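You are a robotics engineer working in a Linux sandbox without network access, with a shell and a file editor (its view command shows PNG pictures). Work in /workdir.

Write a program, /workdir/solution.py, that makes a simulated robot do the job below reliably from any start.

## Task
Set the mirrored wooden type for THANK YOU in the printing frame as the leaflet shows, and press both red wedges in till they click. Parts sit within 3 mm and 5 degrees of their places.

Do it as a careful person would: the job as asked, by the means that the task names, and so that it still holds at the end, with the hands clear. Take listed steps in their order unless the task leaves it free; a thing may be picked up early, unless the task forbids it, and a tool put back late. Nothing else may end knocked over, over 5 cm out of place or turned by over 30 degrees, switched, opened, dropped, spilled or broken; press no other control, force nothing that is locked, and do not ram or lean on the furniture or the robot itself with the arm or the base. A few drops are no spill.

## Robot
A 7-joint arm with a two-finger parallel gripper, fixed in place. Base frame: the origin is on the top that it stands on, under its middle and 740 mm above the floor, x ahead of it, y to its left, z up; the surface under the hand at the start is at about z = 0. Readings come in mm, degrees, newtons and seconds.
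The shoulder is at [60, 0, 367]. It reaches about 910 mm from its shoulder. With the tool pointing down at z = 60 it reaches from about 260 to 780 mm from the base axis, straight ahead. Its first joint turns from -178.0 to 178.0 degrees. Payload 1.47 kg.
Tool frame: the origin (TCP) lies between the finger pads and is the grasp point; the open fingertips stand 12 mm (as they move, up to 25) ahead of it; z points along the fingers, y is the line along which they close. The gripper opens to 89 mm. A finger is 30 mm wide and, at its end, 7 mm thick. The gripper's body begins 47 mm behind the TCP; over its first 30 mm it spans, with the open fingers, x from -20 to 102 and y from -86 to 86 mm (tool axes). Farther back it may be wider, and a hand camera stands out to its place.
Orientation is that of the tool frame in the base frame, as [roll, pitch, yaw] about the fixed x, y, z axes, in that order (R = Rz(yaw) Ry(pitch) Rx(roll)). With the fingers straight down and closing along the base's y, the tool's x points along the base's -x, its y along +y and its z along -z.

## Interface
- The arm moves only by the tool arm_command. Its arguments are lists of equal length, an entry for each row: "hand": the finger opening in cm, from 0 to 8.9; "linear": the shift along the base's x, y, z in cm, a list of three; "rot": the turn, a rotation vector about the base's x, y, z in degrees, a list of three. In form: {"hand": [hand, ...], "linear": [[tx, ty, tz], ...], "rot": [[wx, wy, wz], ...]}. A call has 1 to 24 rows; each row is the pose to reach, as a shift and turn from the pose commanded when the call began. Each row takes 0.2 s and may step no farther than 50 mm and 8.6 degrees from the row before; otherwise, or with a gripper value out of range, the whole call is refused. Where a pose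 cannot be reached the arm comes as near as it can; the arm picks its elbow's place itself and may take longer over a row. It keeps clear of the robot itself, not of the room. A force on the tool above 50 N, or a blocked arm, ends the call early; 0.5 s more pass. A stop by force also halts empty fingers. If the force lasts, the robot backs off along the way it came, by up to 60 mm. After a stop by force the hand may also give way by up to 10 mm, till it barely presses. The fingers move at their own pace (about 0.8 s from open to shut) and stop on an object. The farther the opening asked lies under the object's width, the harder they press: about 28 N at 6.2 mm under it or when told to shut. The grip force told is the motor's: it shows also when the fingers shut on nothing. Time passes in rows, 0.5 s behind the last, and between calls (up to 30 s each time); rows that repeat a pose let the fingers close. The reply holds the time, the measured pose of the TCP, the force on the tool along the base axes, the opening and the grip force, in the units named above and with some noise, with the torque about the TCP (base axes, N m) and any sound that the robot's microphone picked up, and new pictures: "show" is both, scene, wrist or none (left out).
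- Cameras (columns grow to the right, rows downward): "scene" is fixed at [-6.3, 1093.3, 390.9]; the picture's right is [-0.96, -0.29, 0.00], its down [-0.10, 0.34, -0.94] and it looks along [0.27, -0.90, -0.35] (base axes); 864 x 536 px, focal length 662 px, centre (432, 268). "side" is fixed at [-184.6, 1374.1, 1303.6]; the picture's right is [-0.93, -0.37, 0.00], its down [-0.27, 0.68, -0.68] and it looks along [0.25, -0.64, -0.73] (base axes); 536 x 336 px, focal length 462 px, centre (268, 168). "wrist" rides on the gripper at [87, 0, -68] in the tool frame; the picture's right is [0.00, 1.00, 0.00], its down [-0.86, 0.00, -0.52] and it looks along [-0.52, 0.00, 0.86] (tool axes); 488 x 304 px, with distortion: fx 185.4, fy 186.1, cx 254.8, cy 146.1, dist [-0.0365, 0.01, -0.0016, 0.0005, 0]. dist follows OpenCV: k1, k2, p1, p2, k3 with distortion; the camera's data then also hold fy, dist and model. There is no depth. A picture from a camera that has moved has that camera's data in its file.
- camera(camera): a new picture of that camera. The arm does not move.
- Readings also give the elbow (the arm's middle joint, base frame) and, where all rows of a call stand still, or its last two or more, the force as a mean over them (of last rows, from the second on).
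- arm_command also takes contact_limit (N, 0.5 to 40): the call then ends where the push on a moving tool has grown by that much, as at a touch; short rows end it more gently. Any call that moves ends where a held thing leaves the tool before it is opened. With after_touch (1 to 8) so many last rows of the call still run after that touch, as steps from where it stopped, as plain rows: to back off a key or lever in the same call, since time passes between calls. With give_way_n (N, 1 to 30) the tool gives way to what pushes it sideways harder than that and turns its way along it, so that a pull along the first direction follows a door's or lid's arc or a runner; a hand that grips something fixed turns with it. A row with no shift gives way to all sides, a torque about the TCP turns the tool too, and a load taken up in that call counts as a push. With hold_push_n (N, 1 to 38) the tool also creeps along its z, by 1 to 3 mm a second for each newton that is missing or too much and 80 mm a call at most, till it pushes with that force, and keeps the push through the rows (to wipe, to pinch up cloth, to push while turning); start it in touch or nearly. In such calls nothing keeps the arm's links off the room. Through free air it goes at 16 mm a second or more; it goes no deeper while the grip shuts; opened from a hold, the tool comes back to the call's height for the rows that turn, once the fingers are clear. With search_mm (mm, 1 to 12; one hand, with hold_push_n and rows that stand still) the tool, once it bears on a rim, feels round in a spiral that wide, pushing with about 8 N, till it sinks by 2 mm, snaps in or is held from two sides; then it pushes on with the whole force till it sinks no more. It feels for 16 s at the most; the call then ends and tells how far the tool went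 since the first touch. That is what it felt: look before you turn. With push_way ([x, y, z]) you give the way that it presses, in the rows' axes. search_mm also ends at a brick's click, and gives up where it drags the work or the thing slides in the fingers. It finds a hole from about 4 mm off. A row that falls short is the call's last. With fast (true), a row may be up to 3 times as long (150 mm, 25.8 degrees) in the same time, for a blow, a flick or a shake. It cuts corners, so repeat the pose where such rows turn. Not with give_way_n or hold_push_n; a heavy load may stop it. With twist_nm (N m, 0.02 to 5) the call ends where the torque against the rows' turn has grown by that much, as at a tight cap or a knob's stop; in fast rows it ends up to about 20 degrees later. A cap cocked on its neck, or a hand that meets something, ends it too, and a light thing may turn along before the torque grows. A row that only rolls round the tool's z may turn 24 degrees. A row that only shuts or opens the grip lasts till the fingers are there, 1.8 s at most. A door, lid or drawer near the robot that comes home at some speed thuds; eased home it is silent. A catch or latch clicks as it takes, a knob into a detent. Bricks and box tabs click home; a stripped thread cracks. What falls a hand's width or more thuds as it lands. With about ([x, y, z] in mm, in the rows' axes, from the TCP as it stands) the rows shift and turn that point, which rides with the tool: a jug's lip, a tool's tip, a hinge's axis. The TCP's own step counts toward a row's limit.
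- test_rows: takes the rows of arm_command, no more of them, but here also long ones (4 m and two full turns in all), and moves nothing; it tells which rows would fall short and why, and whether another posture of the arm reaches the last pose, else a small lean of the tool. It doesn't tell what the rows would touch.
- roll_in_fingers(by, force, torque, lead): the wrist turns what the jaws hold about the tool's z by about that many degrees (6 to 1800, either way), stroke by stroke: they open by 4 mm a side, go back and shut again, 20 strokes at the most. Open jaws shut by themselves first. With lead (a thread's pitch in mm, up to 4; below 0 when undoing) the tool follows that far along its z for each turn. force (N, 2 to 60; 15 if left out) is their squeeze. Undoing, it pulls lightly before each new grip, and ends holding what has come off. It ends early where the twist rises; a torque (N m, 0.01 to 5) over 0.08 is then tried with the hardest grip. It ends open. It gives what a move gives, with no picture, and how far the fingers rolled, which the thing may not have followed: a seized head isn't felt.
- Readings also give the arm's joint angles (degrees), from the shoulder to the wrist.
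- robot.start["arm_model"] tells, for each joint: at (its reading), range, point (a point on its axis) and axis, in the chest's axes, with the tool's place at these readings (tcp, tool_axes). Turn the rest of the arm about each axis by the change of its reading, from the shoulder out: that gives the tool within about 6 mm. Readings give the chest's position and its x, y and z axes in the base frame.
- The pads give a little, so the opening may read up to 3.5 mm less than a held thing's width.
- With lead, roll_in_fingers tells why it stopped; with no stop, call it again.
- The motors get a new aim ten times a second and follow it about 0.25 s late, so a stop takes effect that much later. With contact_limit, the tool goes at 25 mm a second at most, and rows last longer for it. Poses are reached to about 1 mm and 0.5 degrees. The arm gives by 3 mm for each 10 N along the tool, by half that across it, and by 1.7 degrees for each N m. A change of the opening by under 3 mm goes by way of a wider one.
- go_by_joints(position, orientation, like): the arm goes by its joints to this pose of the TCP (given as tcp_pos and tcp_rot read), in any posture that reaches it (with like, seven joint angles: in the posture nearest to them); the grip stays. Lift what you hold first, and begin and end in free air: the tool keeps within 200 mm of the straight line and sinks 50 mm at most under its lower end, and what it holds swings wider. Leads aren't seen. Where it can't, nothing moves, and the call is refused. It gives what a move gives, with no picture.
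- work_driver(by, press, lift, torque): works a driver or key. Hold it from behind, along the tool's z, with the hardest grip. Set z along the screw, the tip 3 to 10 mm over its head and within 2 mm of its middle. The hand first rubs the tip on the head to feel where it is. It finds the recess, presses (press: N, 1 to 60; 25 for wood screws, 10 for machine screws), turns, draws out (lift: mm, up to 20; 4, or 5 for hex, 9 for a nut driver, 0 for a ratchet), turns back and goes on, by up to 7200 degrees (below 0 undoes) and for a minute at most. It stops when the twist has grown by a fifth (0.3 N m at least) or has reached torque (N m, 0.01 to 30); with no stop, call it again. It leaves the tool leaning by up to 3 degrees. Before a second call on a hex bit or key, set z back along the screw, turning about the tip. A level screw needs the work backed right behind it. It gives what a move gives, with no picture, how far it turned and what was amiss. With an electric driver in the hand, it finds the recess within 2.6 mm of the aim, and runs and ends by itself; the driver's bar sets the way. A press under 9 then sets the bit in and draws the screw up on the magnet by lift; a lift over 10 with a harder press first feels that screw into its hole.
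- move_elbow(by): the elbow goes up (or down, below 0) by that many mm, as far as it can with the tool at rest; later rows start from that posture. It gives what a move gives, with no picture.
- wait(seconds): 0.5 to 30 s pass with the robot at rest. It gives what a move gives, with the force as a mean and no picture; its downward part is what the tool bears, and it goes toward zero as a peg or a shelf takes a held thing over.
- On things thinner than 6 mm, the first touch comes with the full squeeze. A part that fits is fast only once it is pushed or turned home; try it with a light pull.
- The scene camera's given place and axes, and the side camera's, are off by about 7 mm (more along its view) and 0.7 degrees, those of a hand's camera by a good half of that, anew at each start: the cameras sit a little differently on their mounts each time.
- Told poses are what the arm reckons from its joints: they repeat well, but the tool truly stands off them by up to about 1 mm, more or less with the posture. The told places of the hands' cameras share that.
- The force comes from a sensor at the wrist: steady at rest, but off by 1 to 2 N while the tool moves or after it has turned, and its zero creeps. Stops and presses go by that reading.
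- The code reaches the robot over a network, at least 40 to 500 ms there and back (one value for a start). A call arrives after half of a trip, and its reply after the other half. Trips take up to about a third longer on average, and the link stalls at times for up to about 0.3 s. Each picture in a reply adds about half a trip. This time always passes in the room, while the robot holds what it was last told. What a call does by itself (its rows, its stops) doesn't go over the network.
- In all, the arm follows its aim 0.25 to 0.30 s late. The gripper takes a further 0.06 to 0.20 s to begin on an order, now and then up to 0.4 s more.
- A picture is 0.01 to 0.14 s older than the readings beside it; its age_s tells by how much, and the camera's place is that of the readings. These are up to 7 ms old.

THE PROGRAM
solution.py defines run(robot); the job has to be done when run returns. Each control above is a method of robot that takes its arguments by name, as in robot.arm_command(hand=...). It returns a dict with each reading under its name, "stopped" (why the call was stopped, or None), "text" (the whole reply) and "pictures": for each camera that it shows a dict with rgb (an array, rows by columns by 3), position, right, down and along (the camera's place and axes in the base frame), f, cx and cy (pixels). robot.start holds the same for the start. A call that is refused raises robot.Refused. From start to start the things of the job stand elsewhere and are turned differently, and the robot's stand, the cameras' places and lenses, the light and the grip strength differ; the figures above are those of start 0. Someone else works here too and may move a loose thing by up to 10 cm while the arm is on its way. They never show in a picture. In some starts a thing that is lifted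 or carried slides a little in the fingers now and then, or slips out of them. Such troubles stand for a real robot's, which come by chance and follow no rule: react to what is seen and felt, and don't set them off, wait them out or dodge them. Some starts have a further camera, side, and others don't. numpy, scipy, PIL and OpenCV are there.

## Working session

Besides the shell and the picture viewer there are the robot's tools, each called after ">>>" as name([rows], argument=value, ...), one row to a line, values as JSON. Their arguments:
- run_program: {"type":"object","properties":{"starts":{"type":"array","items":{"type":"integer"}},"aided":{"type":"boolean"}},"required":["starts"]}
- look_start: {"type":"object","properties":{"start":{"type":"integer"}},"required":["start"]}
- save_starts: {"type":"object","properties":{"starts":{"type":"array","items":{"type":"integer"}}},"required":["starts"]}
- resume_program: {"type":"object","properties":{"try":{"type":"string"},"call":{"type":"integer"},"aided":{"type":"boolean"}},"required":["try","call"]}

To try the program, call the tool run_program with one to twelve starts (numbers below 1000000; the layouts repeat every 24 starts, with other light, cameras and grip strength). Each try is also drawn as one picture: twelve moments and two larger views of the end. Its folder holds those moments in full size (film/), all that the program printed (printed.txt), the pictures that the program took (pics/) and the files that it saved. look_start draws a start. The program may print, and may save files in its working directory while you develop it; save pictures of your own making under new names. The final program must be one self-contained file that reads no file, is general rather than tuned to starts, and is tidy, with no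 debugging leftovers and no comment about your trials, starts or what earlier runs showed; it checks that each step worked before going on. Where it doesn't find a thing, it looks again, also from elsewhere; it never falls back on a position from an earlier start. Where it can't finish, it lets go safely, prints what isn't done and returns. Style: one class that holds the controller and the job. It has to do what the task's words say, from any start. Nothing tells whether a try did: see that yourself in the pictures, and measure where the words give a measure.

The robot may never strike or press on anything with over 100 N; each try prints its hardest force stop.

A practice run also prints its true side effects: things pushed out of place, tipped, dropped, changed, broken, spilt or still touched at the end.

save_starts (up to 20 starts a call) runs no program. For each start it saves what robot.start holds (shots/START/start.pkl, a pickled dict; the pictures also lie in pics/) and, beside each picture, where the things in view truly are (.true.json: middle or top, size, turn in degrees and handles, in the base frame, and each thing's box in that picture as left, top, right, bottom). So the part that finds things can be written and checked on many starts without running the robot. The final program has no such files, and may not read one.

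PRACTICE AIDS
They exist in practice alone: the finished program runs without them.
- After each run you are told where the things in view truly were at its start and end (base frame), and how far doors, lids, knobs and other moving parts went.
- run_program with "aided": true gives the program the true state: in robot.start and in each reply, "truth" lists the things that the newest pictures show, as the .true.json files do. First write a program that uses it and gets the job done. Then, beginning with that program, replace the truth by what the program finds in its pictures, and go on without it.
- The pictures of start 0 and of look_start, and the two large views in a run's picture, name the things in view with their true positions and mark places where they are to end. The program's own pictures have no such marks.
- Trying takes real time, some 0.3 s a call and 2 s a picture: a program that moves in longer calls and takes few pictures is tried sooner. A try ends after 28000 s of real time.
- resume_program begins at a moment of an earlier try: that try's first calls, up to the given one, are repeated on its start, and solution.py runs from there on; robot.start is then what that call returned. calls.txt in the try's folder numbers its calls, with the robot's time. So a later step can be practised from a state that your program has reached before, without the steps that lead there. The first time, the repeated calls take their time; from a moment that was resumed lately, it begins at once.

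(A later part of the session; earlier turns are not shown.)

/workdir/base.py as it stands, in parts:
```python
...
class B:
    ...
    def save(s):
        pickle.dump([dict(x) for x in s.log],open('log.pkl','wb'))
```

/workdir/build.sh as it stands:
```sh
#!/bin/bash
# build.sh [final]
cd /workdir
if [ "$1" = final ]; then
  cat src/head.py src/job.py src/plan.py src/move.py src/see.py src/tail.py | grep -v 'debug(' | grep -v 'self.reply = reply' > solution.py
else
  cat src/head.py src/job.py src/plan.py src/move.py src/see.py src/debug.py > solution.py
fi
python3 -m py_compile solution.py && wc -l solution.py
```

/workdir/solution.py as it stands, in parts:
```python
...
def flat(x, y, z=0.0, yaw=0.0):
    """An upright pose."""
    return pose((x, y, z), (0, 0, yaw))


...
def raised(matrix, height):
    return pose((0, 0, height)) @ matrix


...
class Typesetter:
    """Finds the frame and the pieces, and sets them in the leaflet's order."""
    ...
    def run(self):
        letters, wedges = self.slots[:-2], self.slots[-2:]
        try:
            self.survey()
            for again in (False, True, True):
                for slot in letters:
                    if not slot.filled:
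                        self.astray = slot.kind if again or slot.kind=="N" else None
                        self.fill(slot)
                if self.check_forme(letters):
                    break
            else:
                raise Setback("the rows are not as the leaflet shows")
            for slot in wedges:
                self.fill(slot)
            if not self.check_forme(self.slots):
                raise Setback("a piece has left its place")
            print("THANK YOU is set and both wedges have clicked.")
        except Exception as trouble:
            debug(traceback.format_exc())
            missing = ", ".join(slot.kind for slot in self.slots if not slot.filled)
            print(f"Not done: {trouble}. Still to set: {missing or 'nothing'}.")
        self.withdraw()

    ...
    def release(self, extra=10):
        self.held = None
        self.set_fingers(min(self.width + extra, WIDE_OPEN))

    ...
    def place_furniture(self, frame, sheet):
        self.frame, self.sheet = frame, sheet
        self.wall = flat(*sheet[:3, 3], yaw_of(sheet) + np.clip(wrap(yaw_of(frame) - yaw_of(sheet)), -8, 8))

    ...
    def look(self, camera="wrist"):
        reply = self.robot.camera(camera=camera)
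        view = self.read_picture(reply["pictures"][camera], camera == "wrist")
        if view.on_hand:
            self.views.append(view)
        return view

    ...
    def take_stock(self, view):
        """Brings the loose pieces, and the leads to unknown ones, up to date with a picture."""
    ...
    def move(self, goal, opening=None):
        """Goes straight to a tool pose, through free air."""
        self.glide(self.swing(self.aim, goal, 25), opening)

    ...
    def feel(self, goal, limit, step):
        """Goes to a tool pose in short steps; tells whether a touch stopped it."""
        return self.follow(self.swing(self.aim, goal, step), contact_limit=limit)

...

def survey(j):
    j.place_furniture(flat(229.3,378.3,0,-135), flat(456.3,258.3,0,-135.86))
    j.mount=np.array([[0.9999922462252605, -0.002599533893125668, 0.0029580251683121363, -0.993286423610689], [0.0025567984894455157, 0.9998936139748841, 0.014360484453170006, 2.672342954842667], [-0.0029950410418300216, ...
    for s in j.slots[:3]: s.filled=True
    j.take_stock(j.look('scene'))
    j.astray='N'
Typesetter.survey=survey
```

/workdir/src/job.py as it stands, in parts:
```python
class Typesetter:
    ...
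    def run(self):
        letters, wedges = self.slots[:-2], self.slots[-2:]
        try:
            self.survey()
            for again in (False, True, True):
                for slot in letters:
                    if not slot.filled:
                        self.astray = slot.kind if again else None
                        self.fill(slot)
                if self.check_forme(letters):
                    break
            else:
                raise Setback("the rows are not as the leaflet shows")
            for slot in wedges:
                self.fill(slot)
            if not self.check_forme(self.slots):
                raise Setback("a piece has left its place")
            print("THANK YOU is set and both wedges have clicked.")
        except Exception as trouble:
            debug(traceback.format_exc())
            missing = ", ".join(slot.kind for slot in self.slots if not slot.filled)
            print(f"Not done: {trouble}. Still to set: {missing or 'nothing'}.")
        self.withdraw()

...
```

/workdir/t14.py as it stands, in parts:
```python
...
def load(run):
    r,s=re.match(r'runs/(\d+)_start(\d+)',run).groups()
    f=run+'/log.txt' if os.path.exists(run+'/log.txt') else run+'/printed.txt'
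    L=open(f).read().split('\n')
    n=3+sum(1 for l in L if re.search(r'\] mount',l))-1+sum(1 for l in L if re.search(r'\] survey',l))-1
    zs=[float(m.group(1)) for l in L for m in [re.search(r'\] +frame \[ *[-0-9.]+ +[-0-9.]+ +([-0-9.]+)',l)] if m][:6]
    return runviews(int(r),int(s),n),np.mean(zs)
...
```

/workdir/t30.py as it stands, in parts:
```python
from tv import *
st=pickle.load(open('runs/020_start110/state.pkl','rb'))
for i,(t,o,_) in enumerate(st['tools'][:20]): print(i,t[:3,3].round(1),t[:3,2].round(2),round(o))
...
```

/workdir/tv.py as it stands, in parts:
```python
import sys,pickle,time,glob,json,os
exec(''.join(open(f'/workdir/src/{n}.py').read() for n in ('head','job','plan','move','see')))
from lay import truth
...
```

```bash
cd /workdir && head -40 runs/022_start110/log.txt | cut -c1-220; head -5 runs/022_start110/calls.txt; cat runs/021_start110/log.txt; ls runs/021_start110/pics runs/022_start110/pics | head -40 | tr '\n' ' '
```

```text
[139]   stock  0 leads [(339, 623), (416, 370), (435, 632), (381, 517), (637, 474), (80, 423), (350, 253), (276, 201)]
[141]   stock N(64,411,0.97) 1 leads [(276, 201), (350, 253), (637, 474), (381, 517), (435, 632), (416, 370), (339, 623)]
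[145]   stock N(64,410,0.93) 1 leads [(324, 249), (255, 211), (432, 592), (362, 519), (339, 623), (416, 370), (435, 632), (637, 474), (350, 253)]
[145] pick N [ 64.4 410.5  11.5] 148.40 tilt 0.00 0.93 open 56.00 twist -58.95 z [   0.    0. -100.] stage False
[156]   grip [-0.7 -0.   1.1] [ 0.   0.1 -0.5] 0.68 (4, 0, 0)
[156]   frame [-0.1  0.1 -0.1] -0.05 0.97
[156]   seat room 1.04 aside 0
[161]   depth 6.24 [ 0.5  0.2 -0.6]
[164]   home [-0.1  0.2  1.4] [ 1.5  0.2 -0.1] 
[166]   frame [-0.2  0.1 -0.1] 0.02 1.00
[166]   sits N [ 0.3 -0.2] 0.21 0.95
[166] search K [324.5 249.2  12. ] 8 0 8
[169]   stock D(336,238,0.93) Y(255,210,0.86) w(404,368,0.78) 3 leads [(637, 474), (435, 632), (339, 623), (362, 519), (432, 592)]
[169] search K [362.  519.1  12. ] 4 0 8
[172]   stock O(371,505,0.94) w(332,619,0.88) 5 leads [(13, 672), (432, 592), (435, 632), (637, 474)]
[172] search K [432.8 592.8  12. ] 3 0 8
[175]   stock E(454,599,0.94) U(406,641,0.88) 7 leads [(96, 720), (637, 474), (435, 632), (13, 672)]
[175] search K [435.3 632.5  12. ] 3 0 8
[179]   stock E(455,600,0.96) U(406,641,0.94) w(332,620,0.95) 7 leads [(13, 672), (637, 474), (96, 720)]
[179] search K [637.6 474.2  12. ] 2 0 8
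[182]   stock K(631,460,0.93) 8 leads [(96, 720), (13, 672)]
[190]   stock K(630,459,0.96) 8 leads [(13, 672), (96, 720)]
[190] pick K [629.9 459.3  11.5] 129.09 tilt 0.00 0.96 open 48.00 twist -0.23 z [  6.8   5.5 -99.6] stage [0. 0. 1.]
[197] put down [537.6 464.1  -0.1] twist 0.00 z [  6.3   6.1 -99.6] tilt 0.00
[205]   down 0.51 [ 0.3 -0.2  0.4]
[210]   stock K(537,465,0.94) E(454,600,0.80) 8 leads [(96, 720), (13, 672)]
[214]   stock K(537,465,0.93) w(405,363,1.00) 8 leads [(13, 672), (96, 720)]
[214] pick K [537.3 465.2  11.5] 133.95 tilt 0.00 0.93 open 56.00 twist 90.14 z [   0.    0. -100.] stage False
[224]   grip [-1.7 -0.3  1.7] [ 0.  -0.5 -0.2] 0.69 (0, 0, 0)
[224]   frame [ 0.2 -0.2 -0.1] -0.04 0.97
[224]   seat room 0.56 aside 0
[229]   depth 5.74 [0.1 0.3 0.1]
[232]   home [-0.7 -0.2  1.7] [2.5 1.5 2.1] 
[234]   frame [ 0.1 -0.3 -0.1] 0.01 1.00
[234]   sits K [-0.1 -0.2] 0.15 0.92
[240]   stock Y(257,211,0.95) 7 leads [(96, 720), (13, 672)]
[240] pick Y [257.3 211.1  11.5] 86.65 tilt 0.00 0.95 open 56.00 twist 140.15 z [   0.    0. -100.] stage False
[252]   grip [-1.6 -0.3  0.8] [-0.   1.2  0.1] 0.85 (0, 0, 0)
[252]   frame [-0.   0.5  0.1] 0.01 1.00
[252]   seat room 0.96 aside 0
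1 9.9 s arm_command
2 9.9 s camera
3 13.5 s arm_command
4 13.6 s camera
5 16.1 s arm_command
[126] width 34.80 19
[128] 0 [240.3 195.7  79. ] low 37.20 room 20.00 [ 0.3  0.5 -0.5] 34.80 [18.4, 6.0, 26.2, 163.3, -1.7, 19.0, -161.9]
[130] 3 [267.3 257.1  78.7] low 32.40 room 20.00 [ 0.5  0.8 -0.9] 34.80 [27.8, 12.0, 19.1, 156.7, -18.9, 12.3, -146.4]
[131] 6 [228.9 315.6  78.9] low 32.70 room 1.70 [ 3.  -5.   1.3] 35.10 [35.6, 15.7, 22.0, 150.6, -22.5, 16.1, -141.4]
[133] 9 [172.7 373.8  79.5] low 33.20 room 16.80 [ 0.5  0.7 -0.6] 35.10 [44.3, 19.9, 24.7, 144.3, -25.9, 18.9, -135.8]
[134] 12 [102.6 417.8  78.3] low 32.10 room 20.00 [ 0.3  1.4 -1.9] 35.10 [53.0, 24.5, 27.4, 137.8, -29.2, 22.7, -131.2]
[136] 15 [ 76.  429.5  78.9] low 40.30 room 20.00 [ 0.4  0.3 -1.3] 35.10 [51.8, 32.1, 33.0, 125.5, -18.1, 40.5, -141.7]
[137] 18 [ 75.2 430.1  78.9] low 45.00 room 20.00 [ 0.3  0.8 -1.4] 35.10 [51.4, 36.4, 33.8, 118.9, -15.4, 49.6, -144.5]
runs/021_start110/pics: 096_scene.json 096_scene.png 097_wrist.json 097_wrist.png 099_scene.json 099_scene.png 101_scene.json 101_scene.png 103_scene.json 103_scene.png 105_scene.json 105_scene.png 107_scene.json 107_scene.png 109_scene.json 109_scene.png 111_scene.json 111_scene.png  runs/022_start110/pics: 106_scene.json 106_scene.png 108_wrist.json 108_wrist.png 111_wrist.json 111_wrist.png 119_wrist.json 119_wrist.png 128_wrist.json 128_wrist.png 131_wrist.json 131_wrist.png 134_wrist.json 134_wrist.png 137_wrist.json 137_wrist.png 141_wrist.json 141_wrist.png 144_wrist.json 
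```

View /workdir/runs/022_start110/film.png

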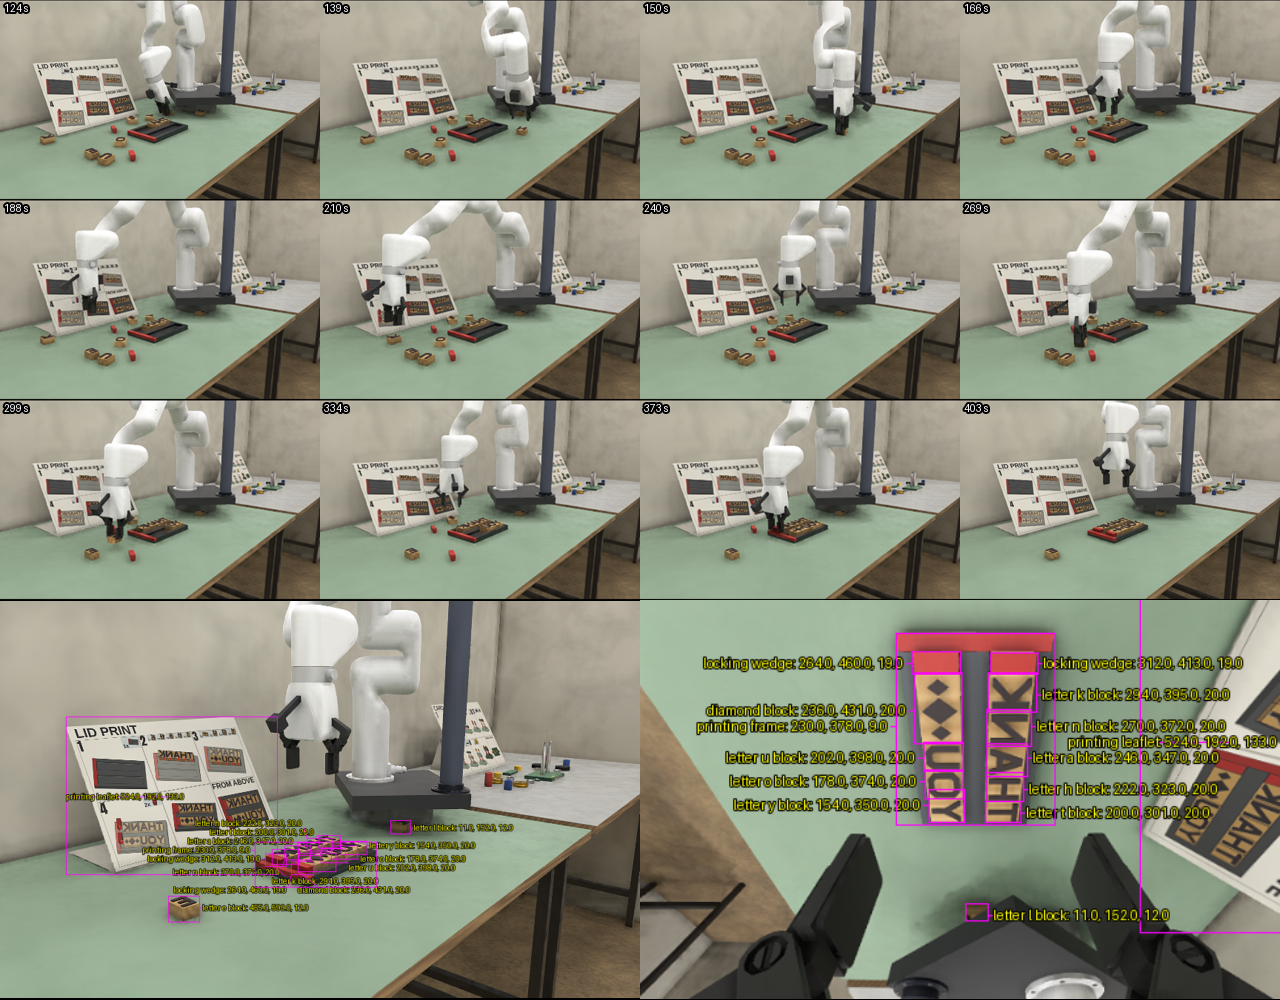

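```bash
cd /workdir && python3 -c "
from PIL import Image
d='runs/021_start110/pics/'
W=Image.new('RGB',(1500,660))
for i,n in enumerate((99,101,103,105,107,109)):
    im=Image.open(d+f'{n:03d}_scene.png'); im=im.crop((300,240,550,405)).resize((500,330),Image.LANCZOS); W.paste(im,((i%3)*500,(i//3)*330))
W.save('v/a.png')"; cat runs/021_start110/calls.txt | tail -20 | tr '\n' ';'
```

```text
72 119.9 s arm_command;73 122.8 s arm_command;74 124.4 s arm_command;75 125.6 s arm_command;76 126.8 s camera;77 127.0 s camera;78 128.2 s arm_command;79 128.3 s camera;80 129.7 s arm_command;81 129.8 s camera;82 131.1 s arm_command;83 131.3 s camera;84 132.8 s arm_command;85 132.8 s camera;86 134.1 s arm_command;87 134.2 s camera;88 135.5 s arm_command;89 135.6 s camera;90 136.6 s arm_command;91 136.7 s camera;
```

View /workdir/v/a.png

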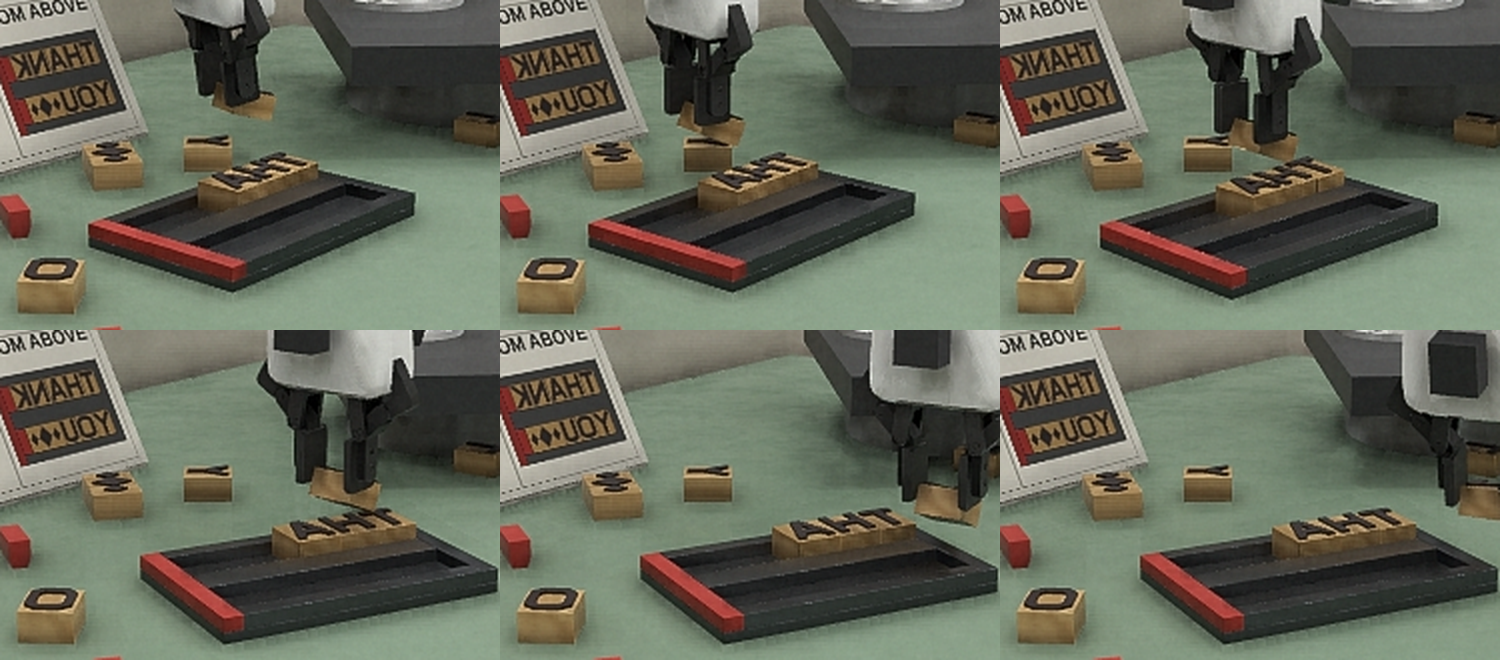

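```bash
cd /workdir && python3 - <<'EOF'
import pickle,numpy as np
st=pickle.load(open('runs/020_start110/state.pkl','rb'))
src=''.join(open(f'src/{n}.py').read() for n in ('head','job','plan','move','see','debug'))
src+=f'''

def survey(j):
    j.place_furniture(flat(229.3,378.3,0,-135), flat(456.3,258.3,0,-135.86))
    j.mount=np.array({st['mount'].tolist()})
    for s in j.slots[:3]: s.filled=True
    j.opening=j.width-8
    j.feel(raised(j.aim,-50),limit=4,step=2)
    j.release(16); j.move(raised(j.aim,55))
    j.take_stock(j.look('scene'))
    j.astray='N'
Typesetter.survey=survey
'''
src=src.replace('self.astray = slot.kind if again else None','self.astray = slot.kind if again or slot.kind=="N" else None')
open('solution.py','w').write(src)
EOF
```

```text
(no output)
```

>>> resume_program(try="021_start110", call=91)

```text
start 110: the program ran to its end; ended at 414 s after 196 calls; force stops 0; side effects: none; picture: runs/023_start110/film.png
truly, at the start (base frame, mm): letter t block middle [140.0, 565.0, 12.0], turned -14.0 degrees; letter h block middle [70.0, 500.0, 12.0], turned 172.0 degrees; letter a block middle [541.0, 480.0, 12.0], turned 136.0 degrees; letter n block middle [169.0, 126.0, 12.0], turned 134.0 degrees; letter k block middle [631.0, 459.0, 12.0], turned 129.0 degrees; letter y block middle [257.0, 210.0, 12.0], turned 87.0 degrees; letter o block middle [372.0, 505.0, 12.0], turned 172.0 degrees; letter u block middle [406.0, 640.0, 12.0], turned -32.0 degrees; diamond block middle [337.0, 238.0, 12.0], turned 100.0 degrees; locking wedge middle [332.0, 619.0, 11.0], turned 10.0 degrees; locking wedge middle [406.0, 363.0, 11.0], turned -163.0 degrees; printing frame middle [230.0, 378.0, 9.0], turned -135.0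 degrees; printing leaflet middle [524.0, 192.0, 133.0], turned -136.0 degrees; letter l block middle [11.0, 152.0, 12.0], turned -129.0 degrees; letter e block middle [455.0, 599.0, 12.0], turned -139.0 degrees
truly, at the end (base frame, mm): letter t block middle [200.0, 301.0, 20.0], turned -135.0 degrees; letter h block middle [222.0, 323.0, 20.0], turned -135.0 degrees; letter a block middle [246.0, 347.0, 20.0], turned -135.0 degrees; letter n block middle [270.0, 371.0, 20.0], turned 45.0 degrees; letter k block middle [294.0, 395.0, 20.0], turned -135.0 degrees; letter y block middle [154.0, 350.0, 20.0], turned -135.0 degrees; letter o block middle [178.0, 374.0, 20.0], turned -135.0 degrees; letter u block middle [202.0, 398.0, 20.0], turned -135.0 degrees; diamond block middle [235.0, 432.0, 20.0], turned 45.0 degrees; locking wedge middle [264.0, 460.0, 19.0], turned 46.0 degrees; locking wedge middle [312.0, 413.0, 19.0], turned -135.0 degrees; printing frame middle [230.0, 378.0, 9.0], turned -135.0 degrees; letter e block middle [455.0, 599.0, 12.0], turned -139.0 degrees; printing leaflet middle [524.0, 192.0, 133.0], turned -136.0 degrees; letter l block middle [11.0, 152.0, 12.0], turned -129.0 degrees
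THANK YOU is set and both wedges have clicked.
```

```bash
cd /workdir && sed -i 's/j.place_furniture(flat(229.3,378.3,0,-135), flat(456.3,258.3,0,-135.86))/j.place_furniture(flat(267,319,0,-111), flat(456.3,258.3,0,-135.86)); j.wall=j.sheet/' solution.py && grep -n "flat(267" solution.py
```

```text
1590:    j.place_furniture(flat(267,319,0,-111), flat(456.3,258.3,0,-135.86)); j.wall=j.sheet
```

>>> resume_program(try="021_start110", call=91)

```text
start 110: the program ran to its end; ended at 431 s after 218 calls; force stops 0; side effects: none; picture: runs/024_start110/film.png
truly, at the start (base frame, mm): letter t block middle [140.0, 565.0, 12.0], turned -14.0 degrees; letter h block middle [70.0, 500.0, 12.0], turned 172.0 degrees; letter a block middle [541.0, 480.0, 12.0], turned 136.0 degrees; letter n block middle [169.0, 126.0, 12.0], turned 134.0 degrees; letter k block middle [631.0, 459.0, 12.0], turned 129.0 degrees; letter y block middle [257.0, 210.0, 12.0], turned 87.0 degrees; letter o block middle [372.0, 505.0, 12.0], turned 172.0 degrees; letter u block middle [406.0, 640.0, 12.0], turned -32.0 degrees; diamond block middle [337.0, 238.0, 12.0], turned 100.0 degrees; locking wedge middle [332.0, 619.0, 11.0], turned 10.0 degrees; locking wedge middle [406.0, 363.0, 11.0], turned -163.0 degrees; printing frame middle [230.0, 378.0, 9.0], turned -135.0 degrees; printing leaflet middle [524.0, 192.0, 133.0], turned -136.0 degrees; letter l block middle [11.0, 152.0, 12.0], turned -129.0 degrees; letter e block middle [455.0, 599.0, 12.0], turned -139.0 degrees
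truly, at the end (base frame, mm): letter t block middle [200.0, 301.0, 20.0], turned -135.0 degrees; letter h block middle [222.0, 323.0, 20.0], turned -135.0 degrees; letter a block middle [246.0, 347.0, 20.0], turned -135.0 degrees; letter n block middle [270.0, 372.0, 20.0], turned 45.0 degrees; letter k block middle [294.0, 395.0, 20.0], turned -135.0 degrees; letter y block middle [154.0, 349.0, 20.0], turned -135.0 degrees; letter o block middle [178.0, 374.0, 20.0], turned -135.0 degrees; letter u block middle [202.0, 398.0, 20.0], turned -135.0 degrees; diamond block middle [235.0, 431.0, 20.0], turned 45.0 degrees; locking wedge middle [264.0, 460.0, 19.0], turned 45.0 degrees; locking wedge middle [312.0, 413.0, 19.0], turned -135.0 degrees; printing frame middle [230.0, 378.0, 9.0], turned -135.0 degrees; letter e block middle [455.0, 599.0, 12.0], turned -139.0 degrees; printing leaflet middle [524.0, 192.0, 133.0], turned -136.0 degrees; letter l block middle [11.0, 152.0, 12.0], turned -129.0 degrees
K: the piece slipped out of the fingers.
THANK YOU is set and both wedges have clicked.
```

```bash
cd /workdir && head -32 runs/024_start110/log.txt | cut -c1-200; ./build.sh
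```

```text
[146]   stock  0 leads [(339, 623), (416, 369), (435, 632), (382, 517), (637, 474), (80, 423)]
[148]   stock N(64,411,0.96) 1 leads [(285, 347), (252, 307), (-81, 576), (225, 317), (637, 474), (382, 517), (435, 632), (416, 369), (339, 623)]
[152]   stock N(64,410,0.94) 1 leads [(247, 206), (427, 590), (362, 518), (235, 316), (339, 623), (416, 369), (435, 632), (637, 474), (-81, 576), (285, 347)]
[152] pick N [ 64.5 409.8  11.5] 148.70 tilt 0.00 0.94 open 56.00 twist -59.27 z [   0.    0. -100.] stage False
[162]   grip [-0.4 -0.5  0.8] [-0.  -0.5 -0.8] 0.77 (0, 0, 0)
[162]   frame [-0. -0.  0.] -0.00 0.00
[170]   grip [-1.   0.3  0.7] [ 0.   0.9 -0.1] 0.68 (0, 0, 0)
[170]   frame [-0.1 -0.2 -0.2] -0.01 0.99
[170]   seat room 1.12 aside 0
[175]   depth 6.39 [-0.2  0.2  0. ]
[178]   home [-1.   0.1  1.7] [2.1 1.4 2. ] 
[180]   frame [-0.   0.1 -0.2] 0.00 0.99
[180]   sits N [ 0.3 -0.3] 0.44 0.95
[180] search K [285.  347.7  12. ] 9 0 8
[182]   stock Y(256,209,0.83) w(406,363,0.97) 2 leads [(340, 246), (-81, 576), (637, 474), (435, 632), (339, 623), (235, 316), (362, 518), (427, 590)]
[182] search K [235.2 316.1  12. ] 7 0 8
[183]   stock D(337,238,0.91) 3 leads [(-151, 475), (427, 590), (362, 518), (339, 623), (435, 632), (637, 474), (-81, 576)]
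[183] search K [362.  518.8  12. ] 6 0 8
[186]   stock O(371,505,0.94) w(331,619,0.95) 5 leads [(5, 663), (-81, 576), (637, 474), (435, 632), (427, 590), (-151, 475)]
[186] search K [427.3 590.2  12. ] 5 0 8
[189]   stock E(454,599,0.95) U(405,641,0.88) 7 leads [(93, 717), (-151, 475), (435, 632), (637, 474), (-81, 576), (5, 663)]
[189] search K [435.5 632.3  12. ] 5 0 8
[193]   stock E(454,599,0.96) U(406,641,0.94) w(331,619,0.93) 7 leads [(5, 663), (-81, 576), (637, 474), (-151, 475), (93, 717)]
[193] search K [637.7 474.5  12. ] 4 0 8
[196]   stock K(631,459,0.93) 8 leads [(93, 717), (-151, 475), (-81, 576), (5, 663)]
[204]   stock K(630,459,0.95) 8 leads [(5, 663), (-81, 576), (-151, 475), (93, 717)]
[204] pick K [630.3 459.3  11.5] 129.17 tilt 0.00 0.95 open 48.00 twist -0.32 z [  6.8   5.5 -99.6] stage [0. 0. 1.]
[212] put down [537.  463.8  -0.4] twist 0.00 z [  6.2   6.1 -99.6] tilt 0.00
[218]   down 0.31 [-0.3 -0.5 -0.3]
[222]   stock K(537,464,0.96) E(454,600,0.81) 8 leads [(93, 717), (-151, 475), (-81, 576), (5, 663)]
[227]   stock K(537,464,0.92) w(406,363,0.99) 8 leads [(5, 663), (-81, 576), (-151, 475), (93, 717)]
[227] pick K [537.1 464.4  11.5] 133.95 tilt 0.00 0.92 open 56.00 twist 90.11 z [   0.    0. -100.] stage False
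1586 solution.py
```

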